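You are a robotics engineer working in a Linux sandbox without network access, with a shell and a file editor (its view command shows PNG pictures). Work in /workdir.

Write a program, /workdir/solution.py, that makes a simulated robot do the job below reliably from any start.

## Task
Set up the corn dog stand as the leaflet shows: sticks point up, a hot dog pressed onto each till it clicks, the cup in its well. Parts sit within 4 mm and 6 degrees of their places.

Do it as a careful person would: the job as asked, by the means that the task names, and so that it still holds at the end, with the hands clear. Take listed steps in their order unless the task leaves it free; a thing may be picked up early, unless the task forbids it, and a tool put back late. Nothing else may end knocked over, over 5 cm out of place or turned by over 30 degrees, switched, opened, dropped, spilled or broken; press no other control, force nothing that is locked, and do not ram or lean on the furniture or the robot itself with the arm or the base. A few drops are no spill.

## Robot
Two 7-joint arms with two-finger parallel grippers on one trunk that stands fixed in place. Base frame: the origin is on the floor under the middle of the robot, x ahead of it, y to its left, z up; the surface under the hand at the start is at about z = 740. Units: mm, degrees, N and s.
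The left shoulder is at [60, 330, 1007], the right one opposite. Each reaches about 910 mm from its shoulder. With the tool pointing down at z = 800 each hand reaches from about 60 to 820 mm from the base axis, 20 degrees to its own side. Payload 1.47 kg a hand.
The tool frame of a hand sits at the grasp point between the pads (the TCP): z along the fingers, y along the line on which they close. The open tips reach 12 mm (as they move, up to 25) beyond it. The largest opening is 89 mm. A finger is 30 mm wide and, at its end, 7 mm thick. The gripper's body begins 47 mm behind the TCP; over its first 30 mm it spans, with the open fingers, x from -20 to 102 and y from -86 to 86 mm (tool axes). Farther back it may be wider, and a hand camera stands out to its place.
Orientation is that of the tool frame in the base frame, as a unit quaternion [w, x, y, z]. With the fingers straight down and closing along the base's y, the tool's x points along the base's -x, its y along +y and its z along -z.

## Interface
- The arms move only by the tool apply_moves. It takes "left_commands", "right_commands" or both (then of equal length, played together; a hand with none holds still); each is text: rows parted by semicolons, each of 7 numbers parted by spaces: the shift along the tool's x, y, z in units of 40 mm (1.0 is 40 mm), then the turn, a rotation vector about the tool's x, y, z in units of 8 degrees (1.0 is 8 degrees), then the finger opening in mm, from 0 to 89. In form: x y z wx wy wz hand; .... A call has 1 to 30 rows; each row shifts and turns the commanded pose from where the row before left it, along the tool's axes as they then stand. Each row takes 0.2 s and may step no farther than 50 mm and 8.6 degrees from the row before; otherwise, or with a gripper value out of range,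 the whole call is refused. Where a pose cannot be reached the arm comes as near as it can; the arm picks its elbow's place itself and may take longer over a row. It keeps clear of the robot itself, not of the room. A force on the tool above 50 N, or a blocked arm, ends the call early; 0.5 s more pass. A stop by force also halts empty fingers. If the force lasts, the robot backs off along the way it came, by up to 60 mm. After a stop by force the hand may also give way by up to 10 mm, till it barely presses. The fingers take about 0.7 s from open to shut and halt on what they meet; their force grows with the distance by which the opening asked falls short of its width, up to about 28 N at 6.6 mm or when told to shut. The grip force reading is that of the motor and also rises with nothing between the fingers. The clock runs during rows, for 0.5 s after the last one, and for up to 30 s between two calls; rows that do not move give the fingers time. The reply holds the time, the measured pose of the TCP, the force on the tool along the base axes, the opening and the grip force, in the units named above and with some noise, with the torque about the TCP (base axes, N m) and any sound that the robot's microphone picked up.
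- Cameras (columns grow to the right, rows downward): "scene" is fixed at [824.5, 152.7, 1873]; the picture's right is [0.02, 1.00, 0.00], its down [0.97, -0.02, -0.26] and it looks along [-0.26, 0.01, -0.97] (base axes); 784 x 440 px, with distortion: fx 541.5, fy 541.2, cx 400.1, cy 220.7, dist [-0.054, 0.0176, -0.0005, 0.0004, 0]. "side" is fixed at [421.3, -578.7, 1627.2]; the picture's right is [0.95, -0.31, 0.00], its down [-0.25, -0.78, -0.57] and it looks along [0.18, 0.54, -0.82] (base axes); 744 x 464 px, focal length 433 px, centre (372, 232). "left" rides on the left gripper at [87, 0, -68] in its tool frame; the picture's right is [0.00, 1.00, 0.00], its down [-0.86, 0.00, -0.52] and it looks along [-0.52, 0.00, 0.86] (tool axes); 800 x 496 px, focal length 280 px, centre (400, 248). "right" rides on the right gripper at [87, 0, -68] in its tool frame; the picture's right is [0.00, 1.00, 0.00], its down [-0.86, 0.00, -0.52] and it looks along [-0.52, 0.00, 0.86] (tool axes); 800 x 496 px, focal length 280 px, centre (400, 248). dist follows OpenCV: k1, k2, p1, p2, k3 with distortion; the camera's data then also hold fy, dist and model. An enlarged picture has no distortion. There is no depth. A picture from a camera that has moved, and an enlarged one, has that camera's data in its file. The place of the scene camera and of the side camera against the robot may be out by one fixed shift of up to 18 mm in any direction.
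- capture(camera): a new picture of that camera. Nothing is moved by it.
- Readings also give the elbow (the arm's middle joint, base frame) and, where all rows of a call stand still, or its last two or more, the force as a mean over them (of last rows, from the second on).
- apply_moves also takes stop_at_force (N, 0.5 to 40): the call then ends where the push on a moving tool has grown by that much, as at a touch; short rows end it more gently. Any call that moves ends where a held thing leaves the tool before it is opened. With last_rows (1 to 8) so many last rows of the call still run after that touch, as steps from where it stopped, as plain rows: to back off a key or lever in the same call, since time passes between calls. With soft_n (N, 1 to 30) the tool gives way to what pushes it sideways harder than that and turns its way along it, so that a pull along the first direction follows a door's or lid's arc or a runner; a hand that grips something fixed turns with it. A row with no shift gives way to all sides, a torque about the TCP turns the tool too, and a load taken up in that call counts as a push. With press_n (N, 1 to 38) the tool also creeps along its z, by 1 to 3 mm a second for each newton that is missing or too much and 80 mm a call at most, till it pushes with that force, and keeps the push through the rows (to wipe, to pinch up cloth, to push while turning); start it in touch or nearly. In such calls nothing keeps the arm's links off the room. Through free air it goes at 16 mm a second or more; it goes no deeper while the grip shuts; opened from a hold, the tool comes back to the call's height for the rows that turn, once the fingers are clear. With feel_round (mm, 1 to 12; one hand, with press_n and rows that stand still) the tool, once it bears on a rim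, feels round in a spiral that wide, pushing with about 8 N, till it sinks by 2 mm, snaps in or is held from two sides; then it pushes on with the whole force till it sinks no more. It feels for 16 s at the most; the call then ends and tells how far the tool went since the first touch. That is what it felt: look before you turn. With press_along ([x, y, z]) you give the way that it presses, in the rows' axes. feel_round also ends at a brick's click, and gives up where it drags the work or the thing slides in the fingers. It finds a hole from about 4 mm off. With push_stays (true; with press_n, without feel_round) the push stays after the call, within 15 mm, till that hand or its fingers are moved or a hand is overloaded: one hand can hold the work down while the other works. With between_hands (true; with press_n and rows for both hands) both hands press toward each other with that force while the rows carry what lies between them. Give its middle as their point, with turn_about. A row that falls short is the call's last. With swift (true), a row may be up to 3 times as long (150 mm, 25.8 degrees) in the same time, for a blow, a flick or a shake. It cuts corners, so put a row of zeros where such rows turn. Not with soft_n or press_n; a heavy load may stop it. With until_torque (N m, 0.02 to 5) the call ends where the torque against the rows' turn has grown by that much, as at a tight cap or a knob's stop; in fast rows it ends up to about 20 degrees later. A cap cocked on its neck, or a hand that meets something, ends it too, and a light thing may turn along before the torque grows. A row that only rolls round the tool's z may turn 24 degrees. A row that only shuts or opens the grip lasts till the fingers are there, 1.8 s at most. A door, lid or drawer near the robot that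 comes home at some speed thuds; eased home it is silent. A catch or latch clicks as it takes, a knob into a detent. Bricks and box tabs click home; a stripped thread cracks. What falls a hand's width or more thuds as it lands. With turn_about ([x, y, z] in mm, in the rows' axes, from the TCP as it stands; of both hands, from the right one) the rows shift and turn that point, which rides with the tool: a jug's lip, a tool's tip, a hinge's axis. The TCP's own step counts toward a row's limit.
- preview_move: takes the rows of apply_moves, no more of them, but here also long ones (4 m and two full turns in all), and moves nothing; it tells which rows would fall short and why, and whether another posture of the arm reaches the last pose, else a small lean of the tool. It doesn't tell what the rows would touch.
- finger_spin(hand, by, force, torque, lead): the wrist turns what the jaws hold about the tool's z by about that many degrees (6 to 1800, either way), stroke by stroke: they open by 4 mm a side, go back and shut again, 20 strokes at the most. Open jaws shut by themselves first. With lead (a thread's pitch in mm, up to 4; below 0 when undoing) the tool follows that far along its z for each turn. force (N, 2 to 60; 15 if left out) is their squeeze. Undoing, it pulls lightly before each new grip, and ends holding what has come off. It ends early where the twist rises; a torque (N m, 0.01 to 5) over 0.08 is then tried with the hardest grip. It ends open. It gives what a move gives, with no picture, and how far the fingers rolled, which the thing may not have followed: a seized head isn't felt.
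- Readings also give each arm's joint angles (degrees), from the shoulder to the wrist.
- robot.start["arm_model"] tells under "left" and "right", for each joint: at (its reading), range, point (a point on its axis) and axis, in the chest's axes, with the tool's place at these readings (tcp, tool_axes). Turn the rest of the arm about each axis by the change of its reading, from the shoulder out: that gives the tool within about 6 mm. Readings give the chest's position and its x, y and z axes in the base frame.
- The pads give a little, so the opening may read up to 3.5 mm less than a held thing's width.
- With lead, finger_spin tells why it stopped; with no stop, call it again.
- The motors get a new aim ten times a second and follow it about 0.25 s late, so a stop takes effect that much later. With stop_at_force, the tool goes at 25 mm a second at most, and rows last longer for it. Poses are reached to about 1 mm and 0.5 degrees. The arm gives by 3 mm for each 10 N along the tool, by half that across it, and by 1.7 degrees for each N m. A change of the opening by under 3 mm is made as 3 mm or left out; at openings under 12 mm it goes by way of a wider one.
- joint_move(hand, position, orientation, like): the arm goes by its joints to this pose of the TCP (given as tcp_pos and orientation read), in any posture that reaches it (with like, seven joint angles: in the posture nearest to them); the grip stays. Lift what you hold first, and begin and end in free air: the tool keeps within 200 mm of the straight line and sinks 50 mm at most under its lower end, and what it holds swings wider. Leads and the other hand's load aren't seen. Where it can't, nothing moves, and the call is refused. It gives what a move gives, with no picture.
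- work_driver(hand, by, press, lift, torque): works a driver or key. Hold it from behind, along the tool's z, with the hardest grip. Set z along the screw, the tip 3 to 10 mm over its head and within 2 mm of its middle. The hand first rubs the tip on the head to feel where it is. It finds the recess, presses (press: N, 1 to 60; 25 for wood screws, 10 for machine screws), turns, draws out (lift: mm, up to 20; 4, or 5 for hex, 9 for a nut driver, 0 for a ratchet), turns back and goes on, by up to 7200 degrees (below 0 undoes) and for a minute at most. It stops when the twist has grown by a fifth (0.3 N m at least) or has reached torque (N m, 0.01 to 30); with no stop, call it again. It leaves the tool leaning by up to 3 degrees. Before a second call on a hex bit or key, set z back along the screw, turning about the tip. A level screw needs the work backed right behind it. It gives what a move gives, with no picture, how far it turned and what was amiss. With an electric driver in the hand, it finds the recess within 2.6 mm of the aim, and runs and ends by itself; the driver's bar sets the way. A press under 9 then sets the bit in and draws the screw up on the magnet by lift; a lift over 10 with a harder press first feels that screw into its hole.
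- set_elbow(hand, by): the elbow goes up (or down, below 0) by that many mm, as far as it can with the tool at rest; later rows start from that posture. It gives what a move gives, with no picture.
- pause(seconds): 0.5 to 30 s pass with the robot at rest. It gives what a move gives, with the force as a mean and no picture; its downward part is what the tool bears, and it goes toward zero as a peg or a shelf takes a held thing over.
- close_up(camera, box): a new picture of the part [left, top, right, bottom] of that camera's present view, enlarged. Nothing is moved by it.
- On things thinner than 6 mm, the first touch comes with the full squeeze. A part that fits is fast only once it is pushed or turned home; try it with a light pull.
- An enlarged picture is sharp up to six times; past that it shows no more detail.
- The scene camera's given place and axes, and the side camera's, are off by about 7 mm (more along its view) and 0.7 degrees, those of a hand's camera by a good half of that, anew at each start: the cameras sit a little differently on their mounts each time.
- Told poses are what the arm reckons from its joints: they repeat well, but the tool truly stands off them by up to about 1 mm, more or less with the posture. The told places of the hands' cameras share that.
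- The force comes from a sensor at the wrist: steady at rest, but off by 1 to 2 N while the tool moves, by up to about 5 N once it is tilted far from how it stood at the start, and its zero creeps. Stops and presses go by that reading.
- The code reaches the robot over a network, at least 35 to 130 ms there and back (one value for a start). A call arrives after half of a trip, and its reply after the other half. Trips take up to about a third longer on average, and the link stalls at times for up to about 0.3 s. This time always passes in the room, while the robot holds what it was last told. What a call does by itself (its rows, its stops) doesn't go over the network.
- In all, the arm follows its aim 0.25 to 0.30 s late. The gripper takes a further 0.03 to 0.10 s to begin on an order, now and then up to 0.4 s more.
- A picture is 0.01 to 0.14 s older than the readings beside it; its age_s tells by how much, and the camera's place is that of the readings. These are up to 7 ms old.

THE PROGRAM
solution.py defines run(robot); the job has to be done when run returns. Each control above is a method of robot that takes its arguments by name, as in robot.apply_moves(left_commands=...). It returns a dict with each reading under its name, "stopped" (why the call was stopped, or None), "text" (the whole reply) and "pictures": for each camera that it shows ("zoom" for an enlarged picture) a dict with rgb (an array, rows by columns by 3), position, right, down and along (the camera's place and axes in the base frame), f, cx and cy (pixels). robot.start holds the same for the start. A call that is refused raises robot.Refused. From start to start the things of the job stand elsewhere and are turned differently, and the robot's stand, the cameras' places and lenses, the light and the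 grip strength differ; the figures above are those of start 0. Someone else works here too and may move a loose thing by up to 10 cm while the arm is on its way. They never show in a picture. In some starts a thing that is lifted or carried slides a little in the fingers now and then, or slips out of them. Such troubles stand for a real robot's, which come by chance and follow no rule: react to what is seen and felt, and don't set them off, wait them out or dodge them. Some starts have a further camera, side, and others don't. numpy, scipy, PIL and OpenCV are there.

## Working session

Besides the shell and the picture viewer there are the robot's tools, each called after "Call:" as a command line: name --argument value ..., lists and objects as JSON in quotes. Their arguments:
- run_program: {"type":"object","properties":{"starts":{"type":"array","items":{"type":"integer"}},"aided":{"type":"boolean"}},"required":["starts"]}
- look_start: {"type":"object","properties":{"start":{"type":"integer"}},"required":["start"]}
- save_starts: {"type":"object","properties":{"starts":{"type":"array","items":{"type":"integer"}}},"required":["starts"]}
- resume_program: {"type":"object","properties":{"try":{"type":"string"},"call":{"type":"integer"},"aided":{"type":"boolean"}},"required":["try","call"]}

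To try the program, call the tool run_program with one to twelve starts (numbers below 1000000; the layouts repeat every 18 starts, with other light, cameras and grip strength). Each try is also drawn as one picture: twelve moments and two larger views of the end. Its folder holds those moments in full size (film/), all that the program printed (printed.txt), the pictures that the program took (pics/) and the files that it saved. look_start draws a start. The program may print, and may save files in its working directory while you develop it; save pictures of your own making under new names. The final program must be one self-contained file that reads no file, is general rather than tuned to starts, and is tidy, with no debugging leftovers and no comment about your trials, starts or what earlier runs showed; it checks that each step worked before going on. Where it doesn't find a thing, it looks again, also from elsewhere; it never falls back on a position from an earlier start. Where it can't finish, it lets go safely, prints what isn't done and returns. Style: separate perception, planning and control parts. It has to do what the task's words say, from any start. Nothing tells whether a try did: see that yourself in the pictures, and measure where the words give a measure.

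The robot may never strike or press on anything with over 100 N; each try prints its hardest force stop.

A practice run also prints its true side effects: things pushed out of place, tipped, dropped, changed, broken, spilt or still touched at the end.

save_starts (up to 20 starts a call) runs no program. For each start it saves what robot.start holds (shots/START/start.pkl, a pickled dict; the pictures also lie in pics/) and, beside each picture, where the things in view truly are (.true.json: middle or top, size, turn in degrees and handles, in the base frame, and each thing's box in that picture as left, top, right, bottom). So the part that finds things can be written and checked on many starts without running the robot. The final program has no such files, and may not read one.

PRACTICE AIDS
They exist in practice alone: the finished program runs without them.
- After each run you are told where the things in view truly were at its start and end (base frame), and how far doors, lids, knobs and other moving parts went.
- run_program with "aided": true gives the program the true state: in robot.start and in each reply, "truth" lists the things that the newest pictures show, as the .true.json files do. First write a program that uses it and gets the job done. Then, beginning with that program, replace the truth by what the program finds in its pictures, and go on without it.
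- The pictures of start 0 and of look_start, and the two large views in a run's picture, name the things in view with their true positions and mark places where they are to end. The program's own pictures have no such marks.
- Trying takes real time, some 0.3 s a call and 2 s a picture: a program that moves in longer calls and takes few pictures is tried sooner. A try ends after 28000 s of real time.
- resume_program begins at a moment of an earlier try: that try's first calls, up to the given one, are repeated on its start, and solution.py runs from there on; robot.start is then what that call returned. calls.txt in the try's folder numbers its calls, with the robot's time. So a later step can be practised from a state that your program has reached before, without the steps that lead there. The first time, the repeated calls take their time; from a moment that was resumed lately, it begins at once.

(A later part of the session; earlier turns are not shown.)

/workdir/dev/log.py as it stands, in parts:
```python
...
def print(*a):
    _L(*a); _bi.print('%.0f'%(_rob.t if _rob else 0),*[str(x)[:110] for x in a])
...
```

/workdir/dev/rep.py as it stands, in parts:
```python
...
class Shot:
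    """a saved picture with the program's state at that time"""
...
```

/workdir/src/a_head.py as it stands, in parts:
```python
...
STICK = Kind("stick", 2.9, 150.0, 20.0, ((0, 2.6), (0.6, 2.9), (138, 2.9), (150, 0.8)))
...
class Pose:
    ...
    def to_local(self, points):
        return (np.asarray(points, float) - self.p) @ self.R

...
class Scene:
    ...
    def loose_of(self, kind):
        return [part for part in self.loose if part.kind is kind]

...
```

Call:
run_program --starts '[120,121,122,123,124,125]'

```text
start 120: the program ran to its end; ended at 1392 s after 808 calls; force stops 0; side effects: none; picture: runs/029_start120/film.png
truly, at the start (base frame, mm): skewer block middle [496.0, 46.0, 758.0], turned 54.0 degrees; pointed stick middle [370.0, 393.0, 761.0], turned 172.0 degrees; pointed stick middle [413.0, 387.0, 761.0], turned 172.0 degrees; pointed stick middle [455.0, 381.0, 761.0], turned 172.0 degrees; pointed stick middle [498.0, 374.0, 761.0], turned 172.0 degrees; pointed stick middle [541.0, 368.0, 761.0], turned 172.0 degrees; pointed stick middle [583.0, 362.0, 761.0], turned 172.0 degrees; dipping cup middle [688.0, 74.0, 805.0], turned 1.0 degrees; hot dog middle [379.0, -222.0, 760.0], turned 156.0 degrees; hot dog middle [417.0, -242.0, 760.0], turned 156.0 degrees; hot dog middle [455.0, -261.0, 760.0], turned 156.0 degrees; hot dog middle [494.0, -280.0, 760.0], turned 156.0 degrees; hot dog middle [532.0, -300.0, 760.0], turned 156.0 degrees; hot dog middle [571.0, -319.0, 760.0], turned 156.0 degrees; ribbed board middle [475.0, -271.0, 750.0], turned -117.0 degrees; stick rest middle [477.0, 378.0, 751.0], turned -98.0 degrees
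truly, at the end (base frame, mm): skewer block middle [496.0, 46.0, 758.0], turned 54.0 degrees; pointed stick middle [405.0, -80.0, 821.0], turned -46.0 degrees; pointed stick middle [541.0, 108.0, 821.0], turned -61.0 degrees; pointed stick middle [432.0, -41.0, 821.0], turned 120.0 degrees; pointed stick middle [457.0, -6.0, 821.0], turned -55.0 degrees; dipping cup middle [688.0, 74.0, 805.0], turned 1.0 degrees; hot dog middle [543.0, 110.0, 895.0], turned 24.0 degrees; hot dog middle [511.0, 74.0, 895.0], turned 75.0 degrees; hot dog middle [487.0, 28.0, 895.0], turned 94.0 degrees; hot dog middle [472.0, -102.0, 802.0], turned 81.0 degrees; hot dog middle [454.0, -7.0, 895.0], turned -7.0 degrees; hot dog middle [432.0, -40.0, 895.0], turned -16.0 degrees; muffin middle [375.0, -830.0, 756.0], turned -40.0 degrees; muffin middle [460.0, -820.0, 756.0], turned 10.0 degrees; stick rest middle [476.0, 378.0, 751.0], turned -98.0 degrees; muffin middle [545.0, -830.0, 756.0], turned 60.0 degrees
102 Setback: the stick isn't in the fingers.
118 stand [] 0
248 Setback: the stick isn't in the fingers.
265 stand [] 2
562 Setback: the hot dog isn't in the fingers.
755 Setback: no loose hot dog is to be seen.
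877 Setback: no loose hot dog is to be seen.
995 Setback: no loose hot dog is to be seen.
1141 Setback: no loose hot dog is to be seen.
1278 Setback: no loose hot dog is to be seen.
1385 Setback: no loose hot dog is to be seen.
1385 Not finished: a step failed again and again. Not set in: 0 stick(s), 1 hot dog(s), 1 cup(s); not pressed home:

start 121: the program ran to its end; ended at 852 s after 496 calls; force stops 0; side effects: none; picture: runs/029_start121/film.png
truly, at the start (base frame, mm): skewer block middle [531.0, 1.0, 758.0], turned -105.0 degrees; pointed stick middle [447.0, 317.0, 761.0], turned 179.0 degrees; pointed stick middle [490.0, 317.0, 761.0], turned 179.0 degrees; pointed stick middle [533.0, 316.0, 761.0], turned 179.0 degrees; pointed stick middle [576.0, 316.0, 761.0], turned 179.0 degrees; pointed stick middle [619.0, 315.0, 761.0], turned 179.0 degrees; pointed stick middle [662.0, 315.0, 761.0], turned 179.0 degrees; dipping cup middle [777.0, -210.0, 805.0], turned -133.0 degrees; hot dog middle [382.0, -278.0, 760.0], turned 180.0 degrees; hot dog middle [425.0, -280.0, 760.0], turned 180.0 degrees; hot dog middle [468.0, -282.0, 760.0], turned 180.0 degrees; hot dog middle [511.0, -284.0, 760.0], turned 180.0 degrees; hot dog middle [554.0, -285.0, 760.0], turned 180.0 degrees; hot dog middle [597.0, -287.0, 760.0], turned 180.0 degrees; stick rest middle [555.0, 316.0, 751.0], turned -91.0 degrees; ribbed board middle [490.0, -283.0, 750.0], turned -93.0 degrees
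truly, at the end (base frame, mm): skewer block middle [531.0, 1.0, 758.0], turned -105.0 degrees; pointed stick middle [512.0, -71.0, 821.0], turned -45.0 degrees; pointed stick middle [524.0, -27.0, 821.0], turned -114.0 degrees; pointed stick middle [536.0, 18.0, 821.0], turned -115.0 degrees; pointed stick middle [547.0, 62.0, 821.0], turned -116.0 degrees; pointed stick middle [559.0, 107.0, 821.0], turned -115.0 degrees; pointed stick middle [571.0, 152.0, 821.0], turned -116.0 degrees; dipping cup middle [777.0, -210.0, 805.0], turned -133.0 degrees; hot dog middle [455.0, -270.0, 769.0], turned 177.0 degrees; hot dog middle [433.0, -279.0, 760.0], turned -180.0 degrees; hot dog middle [475.0, -282.0, 760.0], turned -180.0 degrees; hot dog middle [519.0, -284.0, 760.0], turned -180.0 degrees; hot dog middle [562.0, -286.0, 760.0], turned -180.0 degrees; hot dog middle [605.0, -288.0, 760.0], turned -180.0 degrees; muffin middle [375.0, -830.0, 756.0], turned -40.0 degrees; muffin middle [460.0, -820.0, 756.0], turned 10.0 degrees
207 Setback: the stick isn't in the fingers.
222 stand [] 4
349 Setback: the hot dog isn't in the fingers.
369 stand [] 6
460 Setback: the fingers met something on their way to the hot dog.
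564 Setback: the fingers met something on their way to the hot dog.
652 Setback: the fingers missed the hot dog.
751 Setback: the fingers met something on their way to the hot dog.
849 Setback: the fingers met something on their way to the hot dog.
849 Not finished: a step failed again and again. Not set in: 0 stick(s), 6 hot dog(s), 1 cup(s); not pressed home:

start 122: the program ran to its end; ended at 720 s after 415 calls; force stops 0; side effects: none; picture: runs/029_start122/film.png
truly, at the start (base frame, mm): skewer block middle [593.0, -104.0, 758.0], turned -89.0 degrees; pointed stick middle [637.0, 171.0, 761.0], turned -176.0 degrees; pointed stick middle [680.0, 174.0, 761.0], turned -176.0 degrees; pointed stick middle [723.0, 177.0, 761.0], turned -176.0 degrees; pointed stick middle [766.0, 179.0, 761.0], turned -176.0 degrees; pointed stick middle [809.0, 182.0, 761.0], turned -176.0 degrees; pointed stick middle [852.0, 185.0, 761.0], turned -176.0 degrees; dipping cup middle [857.0, -226.0, 805.0], turned -169.0 degrees; hot dog middle [501.0, -409.0, 760.0], turned 177.0 degrees; hot dog middle [544.0, -413.0, 760.0], turned 177.0 degrees; hot dog middle [587.0, -417.0, 760.0], turned 177.0 degrees; hot dog middle [629.0, -421.0, 760.0], turned 177.0 degrees; hot dog middle [672.0, -425.0, 760.0], turned 177.0 degrees; hot dog middle [715.0, -428.0, 760.0], turned 177.0 degrees; ribbed board middle [608.0, -419.0, 750.0], turned -95.0 degrees; stick rest middle [744.0, 178.0, 751.0], turned -86.0 degrees
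truly, at the end (base frame, mm): skewer block middle [593.0, -104.0, 758.0], turned -89.0 degrees; pointed stick middle [594.0, -179.0, 821.0], turned -92.0 degrees; pointed stick middle [594.0, -131.0, 821.0], turned -93.0 degrees; pointed stick middle [595.0, -87.0, 821.0], turned -44.0 degrees; pointed stick middle [591.0, -40.0, 821.0], turned -59.0 degrees; pointed stick middle [589.0, 6.0, 821.0], turned -103.0 degrees; pointed stick middle [591.0, 53.0, 821.0], turned -140.0 degrees; dipping cup middle [597.0, -242.0, 817.0], turned -113.0 degrees; hot dog middle [592.0, 55.0, 895.0], turned -8.0 degrees; hot dog middle [587.0, 8.0, 895.0], turned 2.0 degrees; hot dog middle [590.0, -38.0, 895.0], turned -35.0 degrees; hot dog middle [598.0, -87.0, 895.0], turned -9.0 degrees; hot dog middle [595.0, -129.0, 895.0], turned 110.0 degrees; hot dog middle [594.0, -179.0, 895.0], turned 97.0 degrees
389 Setback: the hot dog isn't in the fingers.
408 stand [2.5 3.4] 8
514 Setback: the hot dog isn't in the fingers.
716 stand [4.9 4.9 3.5 4.9 4.1 1.3] 13
716 The stand is set up.

start 123: the program ran to its end; ended at 494 s after 225 calls; force stops 0; side effects: none; picture: runs/029_start123/film.png
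truly, at the start (base frame, mm): skewer block middle [616.0, 3.0, 758.0], turned 66.0 degrees; pointed stick middle [550.0, 336.0, 761.0], turned 175.0 degrees; pointed stick middle [593.0, 332.0, 761.0], turned 175.0 degrees; pointed stick middle [635.0, 328.0, 761.0], turned 175.0 degrees; pointed stick middle [678.0, 324.0, 761.0], turned 175.0 degrees; pointed stick middle [721.0, 320.0, 761.0], turned 175.0 degrees; pointed stick middle [764.0, 316.0, 761.0], turned 175.0 degrees; dipping cup middle [805.0, 73.0, 805.0], turned -142.0 degrees; hot dog middle [587.0, -412.0, 760.0], turned -147.0 degrees; hot dog middle [624.0, -390.0, 760.0], turned -147.0 degrees; hot dog middle [661.0, -368.0, 760.0], turned -147.0 degrees; hot dog middle [698.0, -346.0, 760.0], turned -147.0 degrees; hot dog middle [735.0, -324.0, 760.0], turned -147.0 degrees; hot dog middle [772.0, -303.0, 760.0], turned -147.0 degrees; muffin middle [525.0, -880.0, 756.0], turned -40.0 degrees
truly, at the end (base frame, mm): skewer block middle [616.0, 3.0, 758.0], turned 66.0 degrees; pointed stick middle [553.0, -138.0, 821.0], turned -94.0 degrees; pointed stick middle [572.0, -96.0, 821.0], turned 28.0 degrees; pointed stick middle [560.0, -54.0, 779.0], turned -14.0 degrees; pointed stick middle [590.0, -54.0, 821.0], turned -94.0 degrees; pointed stick middle [610.0, -12.0, 821.0], turned -101.0 degrees; pointed stick middle [628.0, 30.0, 821.0], turned -102.0 degrees; dipping cup middle [805.0, 73.0, 805.0], turned -142.0 degrees; hot dog middle [587.0, -412.0, 760.0], turned -147.0 degrees; hot dog middle [624.0, -390.0, 760.0], turned -147.0 degrees; hot dog middle [661.0, -368.0, 760.0], turned -147.0 degrees; hot dog middle [698.0, -346.0, 760.0], turned -147.0 degrees; hot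 dog middle [735.0, -324.0, 760.0], turned -147.0 degrees; hot dog middle [772.0, -303.0, 760.0], turned -147.0 degrees; muffin middle [525.0, -880.0, 756.0], turned -40.0 degrees
123 Setback: the stick isn't in the fingers.
138 stand [] 1
263 Setback: the stick isn't in the fingers.
279 stand [] 2
494 Not finished: neither hand can take a stick. Not set in: 1 stick(s), 6 hot dog(s), 1 cup(s); not pressed home:

start 124: the program ran to its end; ended at 909 s after 509 calls; force stops 0; side effects: none; picture: runs/029_start124/film.png
truly, at the start (base frame, mm): skewer block middle [604.0, 85.0, 758.0], turned 88.0 degrees; pointed stick middle [466.0, 363.0, 761.0], turned -162.0 degrees; pointed stick middle [507.0, 376.0, 761.0], turned -162.0 degrees; pointed stick middle [548.0, 389.0, 761.0], turned -162.0 degrees; pointed stick middle [589.0, 402.0, 761.0], turned -162.0 degrees; pointed stick middle [630.0, 415.0, 761.0], turned -162.0 degrees; pointed stick middle [671.0, 427.0, 761.0], turned -162.0 degrees; dipping cup middle [712.0, 91.0, 805.0], turned -176.0 degrees; hot dog middle [426.0, -186.0, 760.0], turned 175.0 degrees; hot dog middle [468.0, -191.0, 760.0], turned 175.0 degrees; hot dog middle [511.0, -196.0, 760.0], turned 175.0 degrees; hot dog middle [554.0, -202.0, 760.0], turned 175.0 degrees; hot dog middle [596.0, -207.0, 760.0], turned 175.0 degrees; hot dog middle [639.0, -212.0, 760.0], turned 175.0 degrees; stick rest middle [568.0, 395.0, 751.0], turned -73.0 degrees; ribbed board middle [532.0, -199.0, 750.0], turned -97.0 degrees
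truly, at the end (base frame, mm): skewer block middle [604.0, 85.0, 758.0], turned 88.0 degrees; pointed stick middle [599.0, -72.0, 821.0], turned -87.0 degrees; pointed stick middle [603.0, -23.0, 821.0], turned -92.0 degrees; pointed stick middle [603.0, 24.0, 821.0], turned -73.0 degrees; dipping cup middle [609.0, 222.0, 817.0], turned 177.0 degrees; hot dog middle [610.0, 163.0, 895.0], turned 58.0 degrees; hot dog middle [609.0, 116.0, 895.0], turned 15.0 degrees; hot dog middle [600.0, 70.0, 895.0], turned 75.0 degrees; hot dog middle [603.0, 26.0, 895.0], turned 162.0 degrees; hot dog middle [605.0, -22.0, 895.0], turned 8.0 degrees; hot dog middle [598.0, -73.0, 895.0], turned 50.0 degrees; muffin middle [425.0, -780.0, 756.0], turned -40.0 degrees; muffin middle [510.0, -770.0, 756.0], turned 10.0 degrees; muffin middle [595.0, -780.0, 756.0], turned 60.0 degrees
150 Setback: the stick isn't in the fingers.
165 stand [] 2
295 Setback: the stick isn't in the fingers.
311 stand [] 4
345 SHOVE stick right [613.4  49.7 778.9] [-11.2  52.8   0. ] [-16.4  77.1 -61.6]
576 Setback: the hot dog isn't in the fingers.
720 Setback: the hot dog isn't in the fingers.
901 stand [3.5 4.6 4.9 4.9 4.8 4.8] 13
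901 The stand is set up.

start 125: the program ran to its end; ended at 727 s after 445 calls; force stops 0; side effects: none; picture: runs/029_start125/film.png
truly, at the start (base frame, mm): skewer block middle [463.0, -120.0, 758.0], turned -98.0 degrees; pointed stick middle [434.0, 214.0, 761.0], turned -179.0 degrees; pointed stick middle [477.0, 214.0, 761.0], turned -179.0 degrees; pointed stick middle [520.0, 214.0, 761.0], turned -179.0 degrees; pointed stick middle [563.0, 215.0, 761.0], turned -179.0 degrees; pointed stick middle [606.0, 215.0, 761.0], turned -179.0 degrees; pointed stick middle [649.0, 216.0, 761.0], turned -179.0 degrees; dipping cup middle [591.0, -187.0, 805.0], turned -31.0 degrees; hot dog middle [437.0, -395.0, 760.0], turned -178.0 degrees; hot dog middle [480.0, -395.0, 760.0], turned -178.0 degrees; hot dog middle [523.0, -395.0, 760.0], turned -178.0 degrees; hot dog middle [566.0, -395.0, 760.0], turned -178.0 degrees; hot dog middle [609.0, -395.0, 760.0], turned -178.0 degrees; hot dog middle [652.0, -395.0, 760.0], turned -178.0 degrees; ribbed board middle [545.0, -395.0, 750.0], turned -90.0 degrees; stick rest middle [541.0, 215.0, 751.0], turned -89.0 degrees
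truly, at the end (base frame, mm): skewer block middle [463.0, -120.0, 758.0], turned -98.0 degrees; pointed stick middle [455.0, -196.0, 821.0], turned -107.0 degrees; pointed stick middle [459.0, -150.0, 821.0], turned -88.0 degrees; pointed stick middle [467.0, -103.0, 821.0], turned -133.0 degrees; pointed stick middle [473.0, -57.0, 821.0], turned -130.0 degrees; pointed stick middle [475.0, -12.0, 821.0], turned -129.0 degrees; pointed stick middle [486.0, 34.0, 821.0], turned -135.0 degrees; dipping cup middle [445.0, -257.0, 817.0], turned -54.0 degrees; hot dog middle [489.0, 35.0, 895.0], turned 61.0 degrees; hot dog middle [473.0, -12.0, 895.0], turned 3.0 degrees; hot dog middle [476.0, -55.0, 895.0], turned 62.0 degrees; hot dog middle [470.0, -101.0, 895.0], turned -41.0 degrees; hot dog middle [458.0, -150.0, 895.0], turned 132.0 degrees; hot dog middle [457.0, -197.0, 895.0], turned 133.0 degrees; ribbed board middle [545.0, -395.0, 750.0], turned -90.0 degrees
118 Setback: the stick isn't in the fingers.
132 stand [] 1
320 Setback: the stick isn't in the fingers.
333 stand [] 5
545 Setback: the hot dog isn't in the fingers.
723 stand [4.3 5.9 3.9 4.4 1.5 3.5] 13
723 The stand is set up.
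```

```bash
cd /workdir && ls runs/029_start120/film | head -20; python3 - <<'EOF'
import cv2,glob,numpy as np
ims=[]
for r in (120,121,123):
    im=cv2.imread(f'/workdir/runs/029_start{r}/film.png'); ims.append(im[600:1000,:640])
cv2.imwrite('/tmp/m.png',np.hstack(ims))
EOF
grep -n "DROP hot" -A45 runs/029_start120/log.txt | grep -v "J travel\|fingers<face" | cut -c1-150 | tail -30; grep -n "DROP hot" -A75 runs/029_start121/log.txt | grep -v "J travel\|fingers<face\|find_" | cut -c1-170 | tail -42
```

```text
00_0s.png
01_45s.png
02_118s.png
03_179s.png
04_271s.png
05_509s.png
06_595s.png
07_781s.png
08_907s.png
09_1119s.png
10_1300s.png
11_1392s.png
572-  338  563.1 fingers<let_go         r [ 477.4 -114.9 1011.9] F [-0.7  0.6 -0.3] w 30.0 0.1  
573-  339  564.6 let_go<empty_hands     r [ 473.4 -157.3 1047.7] F [-0.8  0.9 -0.5] w 30.0 0.1  
576-  342        PIC 087_fixed_views scene
577-        . find_leaflet None  
578-        . find_block [495.5  45.3 776. ] 54.1  
579-        . find_tray [476. 378. 740.] 171.0  
580-        . find_tray [ 474. -272.  740.] 153.0  
581-  343        PIC 088_fixed_views side
582-        . find_leaflet [748.  38. 740.] 3.0  
584-  345  577.0 fingers<rods_on_tray   r [ 497.8 -221.8  891.1] F [-0.7 -0.4 -0.2] w 88.8 0.1  
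585-  346        PIC 089_rods_on_tray right
586-        . find_tray [ 476. -274.  740.] 153.0  
587-        . measure_tray [ 474.4 -270.5  740. ] 153.2  
588-        . measure_lying hot dog mid [ 532.9 -297.9  760.2] ax [26. 51. -0.] g0.99  70/74 11/11 11/11 0/0 v[ 0.1  0.5 -2.2  1.4  0.  -1.4] 
589-        . foot_evidence 0.00  
591-  348        PIC 090_with_foot_first right
592-        . foot_evidence -0.60  
595-  351        PIC 091_with_foot_first right
596-        . foot_evidence -2.00  
597-        . measure_lying hot dog mid [ 532.  -299.5  760.4] ax [-26. -51.   0.] g0.98  69/74 11/11 11/11 0/0 v[ 0.2  0.   1.8  0.   0.  -0.3] 
598-        . measure_lying hot dog mid [ 570.6 -318.9  760.3] ax [-26. -51.   0.] g0.99  74/74 11/11 11/11 0/0 v[ 0.   1.4  2.3  1.5  0.  -1.1] 
599-        . foot_evidence 0.00  
600-        . foot_evidence 0.51  
601-        . foot_evidence 2.00  
602-        . measure_lying hot dog mid [ 570.6 -318.9  760.4] ax [-26. -51.   0.] g0.99  74/74 11/11 11/11 0/0 v[ 0.1  0.  -0.   0.   0.  -0.2] 
605-  354        PIC 092_stray_rod right
607-  356        PIC 093_measure_all_round right
608-        . measure_stray None 59/136 5/17 8/22 0/0 v[ 0.6  0.2  7.8 -0.9  0.4  0.6] 
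610-  358        PIC 094_measure_all_round right
611-        . measure_stray None 70/148 11/22 7/22 0/0 v[ -0.2   0.1 -14.8  -0.   -0.6   1.9] 
370-  216  363.8 fingers<examine_stand  r [ 580.9  -86.1 1057.3] F [0.4 0.  0. ] w 89.0 0.0  
371-  217        PIC 058_examine_stand right
374-  220        PIC 059_examine_stand right
375-        . measure_block [531.1   1.1 776.2] -104.7 | 0.99  
376-        . measure_block [531.7   1.6 776.3] -104.7 | 0.96  
377-        . measure_block [531.1   1.1 776.2] -104.7 | 0.99  
378-        . measure_standing stick mid [511.8 -71.2 821.3] ax [-0.  0. 57.] g0.99  113/120 0/0 22/22 0/0 v[ 0.   0.   0.1 -0.1  0.3 -0.8] 
379-        . measure_standing stick mid [523.7 -27.2 821.3] ax [ 0.  0. 57.] g0.99  116/120 0/0 22/22 0/0 v[-0.2  0.3  0.1  0.1 -0.1 -1.2] 
380-        . measure_standing stick mid [535.4  17.4 821.3] ax [-0.  0. 57.] g1.00  116/120 0/0 22/22 0/0 v[-0.3  0.1  0.1  0.   0.1 -0.2] 
381-        . measure_standing stick mid [558.8 106.6 821.3] ax [ 0.  0. 57.] g0.99  120/120 0/0 22/22 0/0 v[-0.1  0.1  0.1  0.1  0.1 -0.9] 
382-        . measure_standing stick mid [570.5 151.  821.2] ax [ 0. -0. 57.] g1.00  113/117 0/0 21/22 0/0 v[-0.  -0.1 -0.  -0.  -0.1 -0.1] 
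383-        . measure_standing None 57/148 11/19 16/22 0/0 v[ 0.2  0.1 -0.8 -2.4  3.6 -1.6] 
384-stand [] 6
386-  222        PIC 060_rods_on_tray right
388-        . measure_tray [ 489.9 -281.8  740. ] -2.6  
389-        . measure_lying hot dog mid [ 511.3 -283.1  760.2] ax [ -3. -57.  -0.] g0.99  74/74 11/11 11/11 0/0 v[-0.1  0.   1.5 -0.5 -0.  -1. ] 
390-        . foot_evidence 0.00  
393-  225        PIC 061_with_foot_first right
394-        . foot_evidence 1.32  
395-        . measure_lying hot dog mid [ 511.4 -283.1  760.1] ax [ -3. -57.  -0.] g0.99  73/74 11/11 11/11 0/0 v[-0.1 -0.   0.   0.  -0.  -0.1] 
396-        . measure_lying hot dog mid [ 554.6 -285.1  760.2] ax [ -3. -57.   0.] g0.98  73/74 11/11 11/11 0/0 v[-0.1  0.4 -0.4  1.4  0.  -2.4] 
397-        . foot_evidence 0.00  
398-        . foot_evidence 2.00  
399-        . measure_lying hot dog mid [ 554.6 -285.1  760.2] ax [ -3. -57.   0.] g0.97  73/74 11/11 11/11 0/0 v[ 0.  -0.   0.   0.   0.  -0.5] 
400-        . measure_lying hot dog mid [ 599.1 -287.1  760.6] ax [ -3. -57.   0.] g1.05  69/74 7/11 9/11 0/0 v[ 0.3  1.3  1.6 -0.5  0.   5.3] 
401-        . foot_evidence 0.00  
402-        . foot_evidence 0.00  
404-  227        PIC 062_with_foot_first right
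405-        . foot_evidence 2.00  
406-        . measure_lying hot dog mid [ 598.9 -287.   760.8] ax [ -3. -57.   0.] g1.06  69/74 7/11 10/11 0/0 v[ 0.2  0.1 -0.1 -0.   0.   0.5] 
408-  229        PIC 063_fixed_views scene
410-  231        PIC 064_stray_rod right
412-  233        PIC 065_measure_all_round right
413-        . measure_stray hot dog mid [ 445.7 -267.8  773.1] ax [ 3. 57.  1.] g1.00  103/148 10/22 14/22 0/0 v[-2.4  0.6 -0.1 -0.1 -1.1  0.7] 
414-        . foot_evidence 0.00  
415-        . foot_evidence 0.00  
417-  235        PIC 066_with_foot_first right
418-        . foot_evidence -0.60  
421-  238        PIC 067_with_foot_first right
422-        . foot_evidence -2.00  
423-        . measure_lying hot dog mid [ 448.2 -268.6  772.9] ax [ -3. -57.  -1.] g0.98  68/74 0/11 11/11 0/0 v[-0.1 -2.5  0.7  0.   0.  -1.9] 
426-  241        PIC 068_fixed_views side
```

View /tmp/m.png

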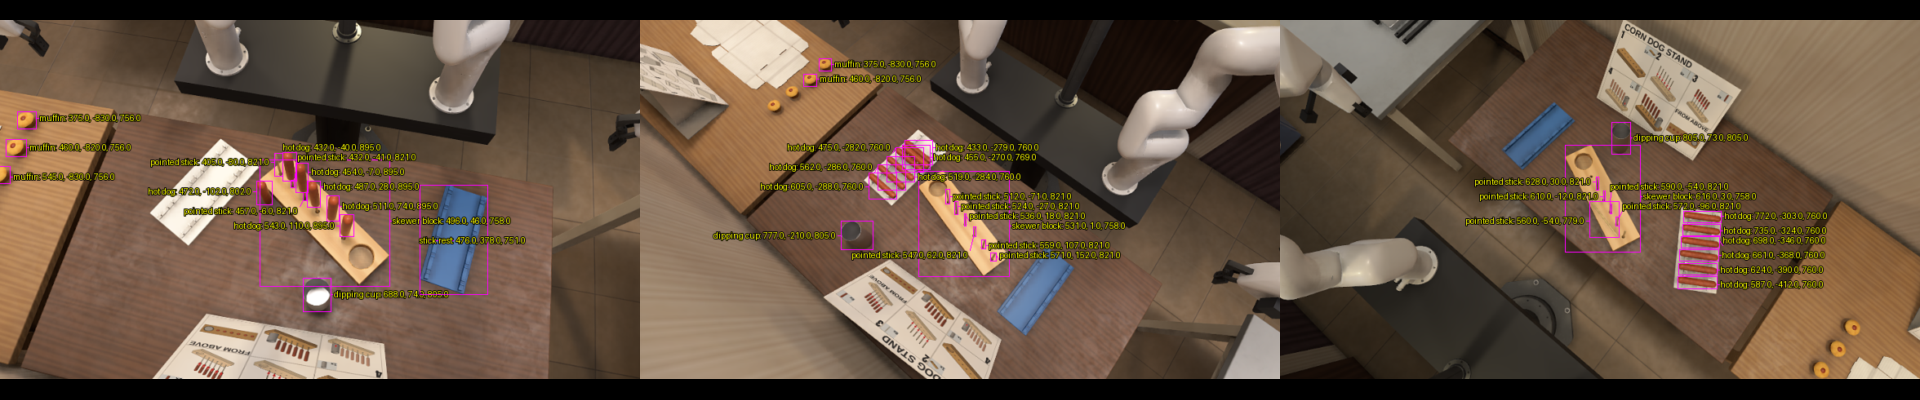

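```bash
cd /workdir && grep -n "DROP hot" -A150 runs/029_start121/log.txt | grep -v "J travel\|fingers<face\|find_\|foot_ev\|with_foot" | cut -c1-170 | sed -n '44,85p'; python3 - <<'EOF'
import cv2,glob,numpy as np
fs=['runs/029_start121/060_*.png','runs/029_start121/065_*.png']
f=sorted(glob.glob('runs/029_start123/[0-9]*.png')); print([x[18:] for x in f[-8:]])
ims=[cv2.imread(glob.glob(x)[0]) for x in fs]
g=[x for x in f if 'stray_rod' in x][-1]; h=[x for x in f if 'measure_all' in x][-1]
cv2.imwrite('/tmp/m.png',np.vstack([np.hstack(ims),np.hstack([cv2.imread(g),cv2.imread(h)])]))
EOF
tail -22 runs/029_start123/log.txt | grep -v "J travel" | cut -c1-170
```

```text
443-        . measure_stray hot dog mid [ 474.4 -280.7  770.3] ax [ 9. 56.  9.] g0.98  61/105 9/21 22/22 0/0 v[ -1.6   0.4 -13.1   1.1  -0.4  -1.9] 
452-        . measure_lying None 36/74 5/11 11/11 0/0 v[-0.2  1.9  2.1  2.2 -0.   0.4] 
454-  263        PIC 078_hand_views right
456-  265        PIC 079_stray_rod right
458-== TAKE hot dog right [ 448.2 -268.6  772.9] cost 7.4 lean 32 foot [61.1  0.  63.7]
459-  267  448.1 fingers<take           r [ 341.3 -620.2 1071.8] F [0.5 0.1 0.1] w 29.4 0.2  
464-  272        PIC 080_take right
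465-        . measure_lying hot dog mid [ 443.8 -271.2  773.3] ax [ -2. -57.  -1.] g1.08  68/74 8/11 3/11 0/0 v[ 0.4  4.3  2.8  0.5  0.  10.3] 
466-  273  456.2 take<take_or_move      r [ 390.1 -293.4  835.4] F [-0.1 -0.4  0.6] w 29.4 0.1  
467-  274  458.9 take<take_or_move      r [ 417.4 -292.7  803.7] F [-0.4  0.1  0.3] w 29.4 0.1 STOP 6  
468-  275  460.4 take<take_or_move      r [ 389.4 -293.3  834.5] F [-0.3 -0.1  0.5] w 29.4 0.1  
469-Setback: the fingers met something on their way to the hot dog.
474-  280        PIC 081_fixed_views scene
480-  282  473.1 fingers<rods_on_tray   r [ 479.9 -222.2  885.5] F [ 0.6 -0.2  0.6] w 89.0 0.1  
481-  283        PIC 082_rods_on_tray right
483-        . measure_tray [ 497.  -282.4  740. ] -2.7  
484-        . measure_lying hot dog mid [ 518.6 -283.7  760.1] ax [ -3. -57.  -0.] g1.00  74/74 11/11 11/11 0/0 v[-0.2  0.9  1.8 -2.5 -0.  -0.1] 
489-        . measure_lying hot dog mid [ 518.6 -283.7  760. ] ax [ -3. -57.  -0.] g1.00  74/74 11/11 11/11 0/0 v[-0.1 -0.   0.  -0.   0.   0.1] 
490-        . measure_lying hot dog mid [ 561.9 -285.6  760.2] ax [ -3. -57.  -0.] g0.98  74/74 11/11 11/11 0/0 v[-0.1  1.   1.8 -0.5 -0.  -1.7] 
493-        . measure_lying hot dog mid [ 561.9 -285.6  760.1] ax [ -3. -57.  -0.] g0.98  74/74 11/11 11/11 0/0 v[-0.  -0.  -0.   0.   0.  -0.3] 
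494-        . measure_lying hot dog mid [ 605.4 -285.9  760.1] ax [ 3. 57.  0.] g0.97  71/74 4/11 6/11 0/0 v[ 0.4 -0.2 -0.4 -0.7 -0.   8. ] 
['057_take.png', '058_take.png', '059_bring_near.png', '060_confirm.png', '061_take.png', '062_take.png', '063_bring_near.png', '064_confirm.png']
  211        PIC 061_take left
        . measure_lying stick mid [764.5 314.2 761. ] ax [ -5. -57.   0.] g0.98  74/74 11/11 11/11 0/0 v[-0.2  0.7  1.2 -0.   0.   0.5] 
  212  470.3 take<take_or_move      l [750.9 292.5 837.3] F [ 0.  -0.3  0.7] w 20.0 0.2  
  213  473.4 take<take_or_move      l [759.8 290.1 777.5] F [ 0.2 -0.1  1.1] w 20.0 0.1  
  214  474.8 fingers<take           l [759.8 290.1 777.7] F [ 0.2 -0.1  0.8] w 6.0 21.6  
  215        PIC 062_take left
        . check_in_hand stick mid [764.3 314.7 761. ] ax [ -5. -57.   0.] g1.00  | True 49/50 11/11 0/0 0/0 v[-0.  -0.  -0.5  0.1  0.   0.2] 
  216  476.6 take<take_or_move      l [759.5 291.  838.1] F [ 0.  -0.2  0.4] w 6.0 22.0  
  219        PIC 063_bring_near left
        . measure_block [616.3   2.5 776.4] 65.7 | 1.00  
        . check_in_hand stick mid [627.8  28.9 886.5] ax [ 0. -0. 57.] g1.00  | True 45/51 11/11 0/0 0/0 v[ 0.  -0.1  0.  -0.1 -0.  -0. ] 
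  220  482.7 lower_in<set_in        l [629.4  45.9 881.8] F [ 0.4 -0.3  1. ] w 6.0 22.2  
  221  487.0 lower_in<set_in        l [630.3  45.6 846.7] F [ 0.3 -0.4  1.8] w 6.0 21.9 STOP 18 
  222  488.2 fingers<let_go         l [630.3  45.6 846.7] F [ 0.2 -0.1  1.1] w 20.0 0.1  
  223  489.9 let_go<lower_in        l [633.2  97.7 864.6] F [ 0.1 -0.6  0.9] w 20.0 0.0  
  224        PIC 064_confirm left
        . measure_standing stick mid [628.4  29.5 821.4] ax [-0.  0. 57.] g1.00  59/60 0/0 11/11 0/0 v[-0.   0.4  0.   0.2 -0.5 -0.3] 
Not finished: neither hand can take a stick. Not set in: 1 stick(s), 6 hot dog(s), 1 cup(s); not pressed home: 0 hot dog(s).
```

View /tmp/m.png

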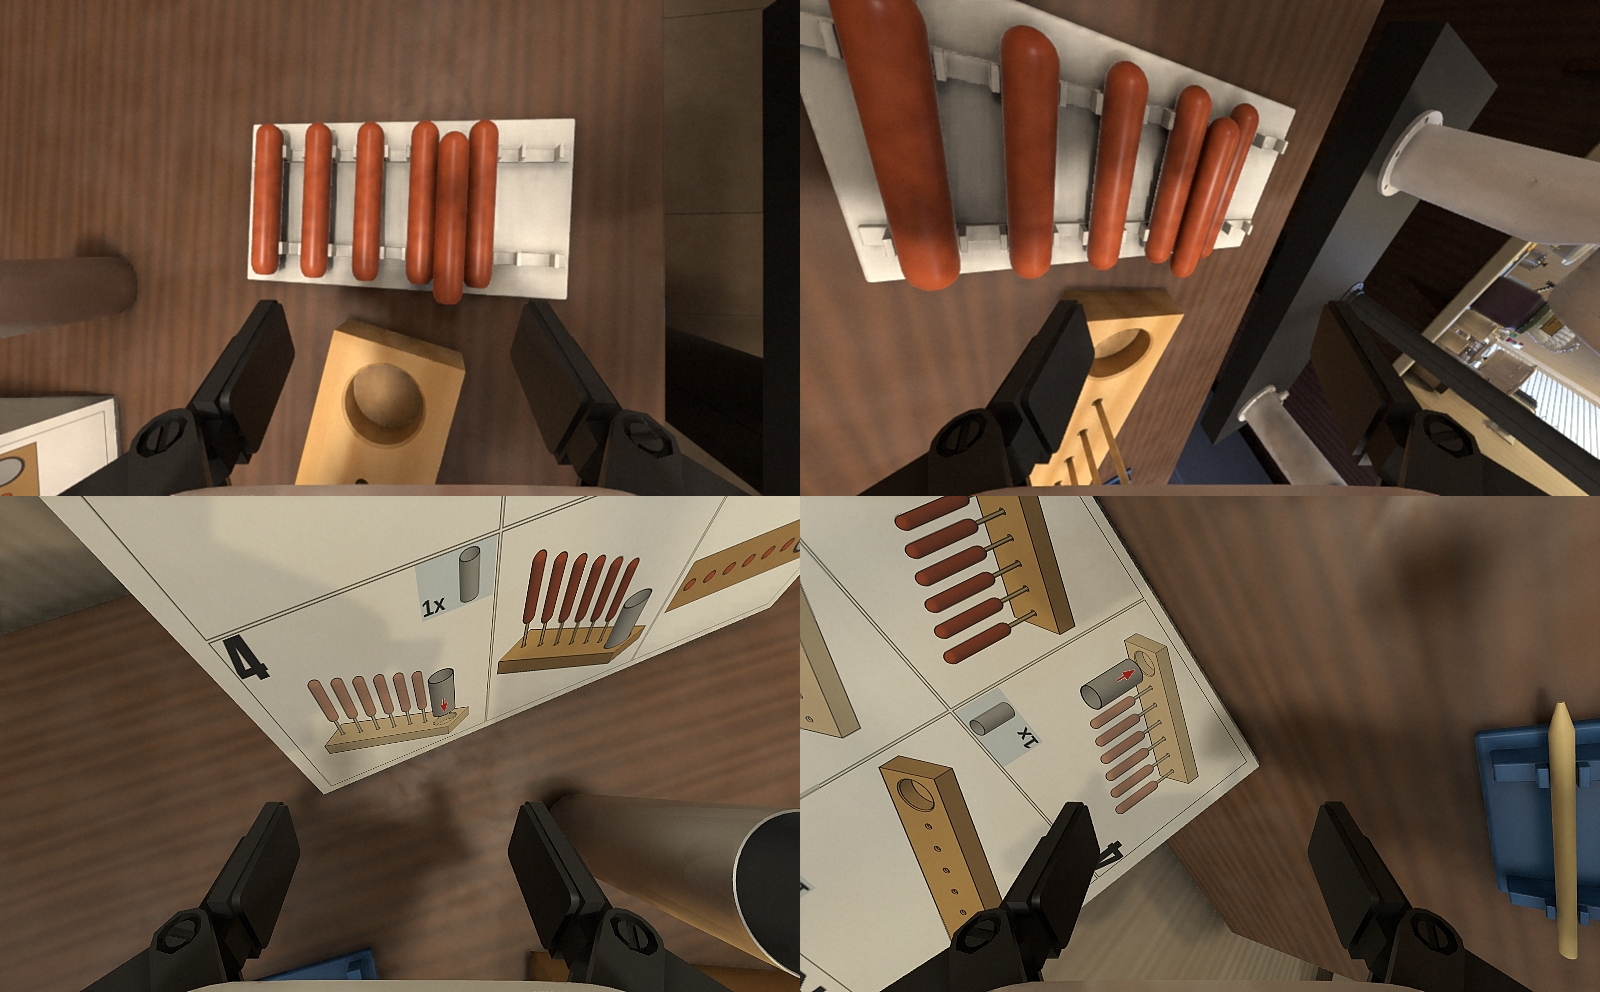

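```bash
cd /workdir && grep -n "DROP\|measure_stray\|TAKE\|Setback\|SHOVE" runs/029_start123/log.txt | cut -c1-170; cat > /tmp/t2.py <<'EOF'
exec(open('/workdir/dev/rep.py').read())
s=Shot('029_start123',64)
for p in s.scene.loose_of(STICK): print(p.middle,p.axis*57.3, s.scene.block.to_local([p.foot,p.head]))
print([(k.name,n) for k,n in s.scene.stand])
EOF
OMP_NUM_THREADS=1 python3 /tmp/t2.py; sed -n '/^def measure_lying/,/^def measure_cup/p' src/b_see3.py; sed -n '/^def find_rods/,/^def find_cups/p' src/b_see2.py
```

```text
110:== TAKE stick left [550.2 336.  760.9] cost 0.4 lean 40 foot [65.1  0.  74.7]
133:== TAKE stick left [593.2 331.9 760.8] cost 0.5 lean 40 foot [65.1  0.  74.7]
147:!! DROP stick [567.  -87.9 886.8]
152:Setback: the stick isn't in the fingers.
196:        . measure_stray None 61/144 19/22 9/11 0/0 v[-1.3  0.8  9.7 -0.2 -0.9 -0.3] 
200:        . measure_stray None 77/148 18/22 11/22 0/0 v[  0.4   0.3 -19.8  -1.1   0.2  -0.1] 
211:        . measure_stray stick mid [ 545.6 -192.2  772.1] ax [-12. -51. -23.] g0.98  116/134 5/11 22/22 0/0 v[ 0.2 -0.1  1.3 -0.1 -0.9 -2.3] 
216:== TAKE stick right [ 545.7 -192.4  771.9] cost 1.3 lean 40 foot [72.8  0.  79.2]
254:== TAKE stick left [636.  326.5 760.7] cost 0.4 lean 40 foot [65.1 -0.  74.7]
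267:!! DROP stick [574.6  10.  894. ]
272:Setback: the stick isn't in the fingers.
314:        . measure_stray stick mid [920.4 181.2 771.2] ax [ 9. 53. 19.] g1.01  88/148 16/22 12/22 0/0 v[-1.2 -0.6  5.7  1.6 -1.   0.2] 
325:== TAKE stick left [678.8 323.1 761.3] cost 0.5 lean 40 foot [65.1  0.  74.7]
355:== TAKE stick left [722.  319.2 761.3] cost 0.9 lean 40 foot [65.1  0.  76.6]
378:== TAKE stick left [765.3 315.4 761.2] cost 1.4 lean 40 foot [65.1  0.  76.6]
[920.1 178.2 770.2] [ 7.  53.5 19.4] [[ 217.6 -225.   -31.6]
 [ 352.7 -184.2   19.1]]
[('stick', 0), ('stick', 1), ('stick', 2), ('stick', 3)]
def measure_lying(view, rod, within, either_way=False):
    """The part that lies at this guess's height and within so many mm of it, or None."""
    found, fit = max((fit_lying(view, guess, within) for guess in [rod] + [rod.reversed()] * either_way),
                     key=lambda pair: pair[1].merit())
    return found if fit.support(SIDES) > 0.7 and fit.support(ENDS) > 0.45 else None


def colour_evidence(view, image, kind, middles, axes):
    """For each of many rods, how well the image is bright on it and dark beside it and beyond its ends."""
    half, flank = kind.length / 2, kind.radius + 3.5
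    stations = np.linspace(7.0 - half, half - 7.0, 10)
    template = np.vstack([lattice(stations, np.array([-0.5, 0.5]) * kind.radius), lattice(stations, (-flank, flank)),
                          lattice((-half - 10.0, -half - 4.0, half + 4.0, half + 10.0), [0.0])])
    weights = np.repeat([1.0 / 20, -0.5 / 20, -0.4 / 4], [20, 20, 4])
    sideways = unit(np.cross(axes, middles - view.pose.p))
    points = middles[:, None] + template[:, :1] * axes[:, None] + template[:, 1:] * sideways[:, None]
    return sample(np.where(view.open, image, np.float32(0.3)), view.project(points)) @ weights


def likeliest_rod(views, images, rod, floor, **steps):
    """Of the rods so many steps off this one, that which the images show best, and its least evidence.

    Steps across go along the first view's line of sight.
    """
    kind, sight = rod.kind, views[0].pose.p - rod.middle
    frame = axes_from(rod.axis, sight)
    guesses = np.array(guesses_round([np.zeros(6)], **steps))
    middles = rod.middle + guesses[:, :3] @ [unit(sight), frame[:, 1], rod.axis]
    axes = Rotation.from_rotvec(guesses[:, 3:] @ frame.T).apply(rod.axis)
    evidence = np.array([colour_evidence(view, image, kind, middles, axes) for view, image in zip(views, images)])
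    buried = middles[:, 2] - np.abs(axes[:, 2]) * kind.length / 2 < floor
    best = (evidence.sum(0) - buried).argmax()
    return Part.about(kind, middles[best], axes[best]), evidence[:, best].min()


def measure_stray(views, rod, table_z):
    """The stick or hot dog that lies at any height and slant where the first view shows this guess, or None."""
    images = [cv2.GaussianBlur(rod_likeness(view, rod.kind, table_z), (0, 0), 0.8) for view in views]
    rod, _ = likeliest_rod(views, images, rod, table_z - 2.0, across=np.arange(-40.0, 71.0, 2.0),
                           along=np.arange(-25.0, 26.0, 5.0), tilt=np.radians(np.arange(-50, 51, 2)))
    rod, evidence = likeliest_rod(views, images, rod, table_z - 2.0, across=np.arange(-3.0, 3.1),
                                  sideways=np.arange(-2.0, 2.1), along=np.arange(-6.0, 6.1, 2.0),
                                  swing=np.radians(np.arange(-2, 3)), tilt=np.radians(np.arange(-3, 4)))
    fits = []
    for guess in (rod, rod.reversed()):
        fitter = PartFitter(views, guess, across=UP)
        starts = fitter.likeliest(guesses_round([np.zeros(6)], along=np.arange(-20.0, 20.1, 2.0)), 3)
        fits.append(fitter.fit([2.0, 2.0, 12.0, 0.02, 0.03, 0.03], (3, 2, 2), starts))
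    found, fit = max(fits, key=lambda pair: pair[1].merit())
    return found if evidence + fit.support(SIDES) > 1.05 and fit.support(ENDS) > 0.45 else None


def foot_evidence(view, rod):
    """Above 1 if the rod's foot is plainly its blunt or bored end, below -1 if its head is."""
    if rod.kind is STICK:
        return (fit_lying(view, rod, 12.0)[1].merit() - fit_lying(view, rod.reversed(), 12.0)[1].merit()) / 12
    if rod.kind is CUP:
        return mouth_evidence(view, rod) - mouth_evidence(view, rod.reversed())
    return bore_evidence(view, rod) - bore_evidence(view, rod.reversed())


def spokes_toward(eye, hub, axis):
    """Directions across the axis, on the side of the eye."""
    angles = np.radians(np.arange(-60, 61, 15))
    return np.column_stack([np.cos(angles), np.sin(angles)]) @ axes_from(axis, eye - hub)[:, :2].T


def mouth_evidence(view, cup):
    """Above 1 if the cup's head is far darker than the wall beside it, below 0 if it is in view and isn't."""
    spokes = spokes_toward(view.pose.p, cup.head, cup.axis)
    wall, inside = cup.at(CUP.length - 6.0) + CUP.radius * spokes, cup.head + 20.0 * spokes
    seen = view.sees(wall) & view.sees(inside)
    if unit(view.pose.p - cup.head) @ cup.axis < 0.2 or seen.sum() < 4:
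        return 0.0
    light, dark = (np.log(sample(view.rgb, view.project(points[seen])).mean(1) + 8.0) for points in (wall, inside))
    return float(2.0 * (np.median(light - dark) - 0.7))


def bore_evidence(view, hot_dog):
    """Above 1 if the foot shows the sharp rim of a dark bore, a little below 0 if it is in view and smooth."""
    spokes = spokes_toward(view.pose.p, hot_dog.foot, hot_dog.axis)
    points = hot_dog.foot + spokes[:, None] * np.arange(0.0, 12.1, 0.5)[:, None]
    if unit(view.pose.p - hot_dog.foot) @ hot_dog.axis > -0.45 or not view.sees(points.reshape(-1, 3)).all():
        return 0.0
    shades = np.log(sample(view.rgb[..., 0], view.project(points)) + 8.0)
    rises = shades[:, 5:] - shades[:, :-5]
    rim = np.median(rises[:, 4:16].max(1) - np.median(rises, 1))
    return float(np.clip((rim - 0.11) / 0.08, -0.6, 2.0))


def measure_standing(views, part, block):
    """The stick, or the hot dog on it, that leans a little about its hole; None if it isn't there."""
    top = block.p[2]
    fitter = PartFitter(views, part, top - HOLE_DEPTH / 2 - part.foot[2], level(views[0].pose.R[:, 2]), top + 1)
    leans = np.linspace(-0.045, 0.045, 7)
    starts = fitter.likeliest(guesses_round([np.zeros(6)], swing=leans, tilt=leans), 3)
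    found, fit = fitter.fit([0.5, 0.5, 0.3 if part.kind is STICK else 1.0, 0.025, 0.025, 0.03], (4, 3, 2, 2), starts)
    return found if fit.support(SIDES) > 0.58 and fit.support(ENDS, unseen=1.0) > 0.4 else None


def measure_cup(views, cup, within, floor=-np.inf):
def find_rods(view, kind, table_z, z, count=9):
    """Sticks or hot dogs that lie at about this height, as (score, part); either end may be the foot."""
    top = TopView(view, rod_likeness(view, kind, table_z), z)
    half, flank = kind.length / 2, kind.radius + 5.0
    stretches = [np.linspace(6 - half, -4, 7), np.linspace(4, half - 6, 7)]
    beyond = np.array([-14.0, -7.0, 7.0, 14.0]) + [-half, -half, half, half]
    core = (-0.6 * kind.radius, 0.6 * kind.radius) if kind is HOT_DOG else (0.0,)

    def ridge(xs, yaw):
        flanks = [top.mean(lattice(xs, [y]), yaw) for y in (-flank, flank)]
        return top.mean(lattice(xs, core), yaw) - np.maximum(*flanks)

    def score_at(yaw):
        return np.minimum(*(ridge(xs, yaw) for xs in stretches)) - 0.6 * ridge(beyond, yaw).clip(0)

    peaks = best_places(score_at, np.radians(np.arange(0, 180, 2)), count, (half, kind.radius + 7.0))
    return [(score, Part.about(kind, np.array([x, y, z]), heading(yaw)))
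            for score, x, y, yaw in peaks if score > 0.15]


def find_cups(view, table_z):
```

```bash
cd /workdir && for d in runs/0*; do if [ -f $d/log.txt ] && ! grep -q "DROP" $d/log.txt; then n=$(grep -c "isn't in the fingers\|thud" $d/log.txt); [ $n -gt 0 ] && { echo "== $d"; grep -h "thud\|isn't in the f" -B1 $d/log.txt | cut -c1-150 | head -5; }; fi; done; ls runs | wc -l; for d in runs/0*; do [ -f $d/log.txt ] && ! grep -q "DROP" $d/log.txt && echo $d; done | wc -l
```

```text
== runs/015_start22
  240  397.6 take<fetch             r [ 659.1 -202.3  837.8] F [ 0.9 -1.5  0. ] w 0.0 21.6 ODDSTOP stopped in row 6 (right hand): the held thing left 
Setback: the hot dog isn't in the fingers.
== runs/015_start33
  389  622.2 press_on<set_in        r [ 576.1 -110.5  891.4] F [-1.   3.8  0.6] w 20.4 28.2  
  390  623.4 fingers<let_go         r [ 577.1 -112.6  891.5] F [-0.2  0.9  0.1] w 29.6 0.1  thud
== runs/016_start38
  155  265.9 J bring_near<set_in    r [ 483.  -289.2  892.5] F [ 0.1 -0.2 -0.9] w 20.9 23.1  
  156  267.8 J bring_near<set_in    r [ 545.1 -144.7  990.7] F [ 0.4 -0.6  0. ] w 0.0 17.2 ODDSTOP stopped (right hand): the held thing left the tool;
== runs/019_start103
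   48  102.0 take<take_or_move      l [447.1 293.5 835.8] F [-0.1  0.3 -0.1] w 0.0 19.4 ODDSTOP stopped in row 5 (left hand): the held thing left the 
Setback: the stick isn't in the fingers.
--
  162  283.7 take<take_or_move      l [661.1 290.8 836.5] F [ 0.  -0.1  0.1] w 0.0 19.5 ODDSTOP stopped in row 5 (left hand): the held thing left the 
Setback: the stick isn't in the fingers.
== runs/025_start114
  279  452.4 J travel<bring_near    r [696.1 -91.8 975.1] F [ 0.   0.  -1.3] w 56.8 28.4  
  280  454.0 J travel<bring_near    r [ 578.5 -168.7  951.5] F [ 0.2 -1.2 -0.5] w 0.0 22.5 ODDSTOP stopped (right hand): the held thing left the tool;
== runs/025_start115
  297  495.7 take<take_or_move      r [672.9 -95.1 902.7] F [-0.2 -0.8 -0.2] w 0.0 19.9 ODDSTOP stopped in row 5 (right hand): the held thing left the
Setback: the cup isn't in the fingers.
90
39
```

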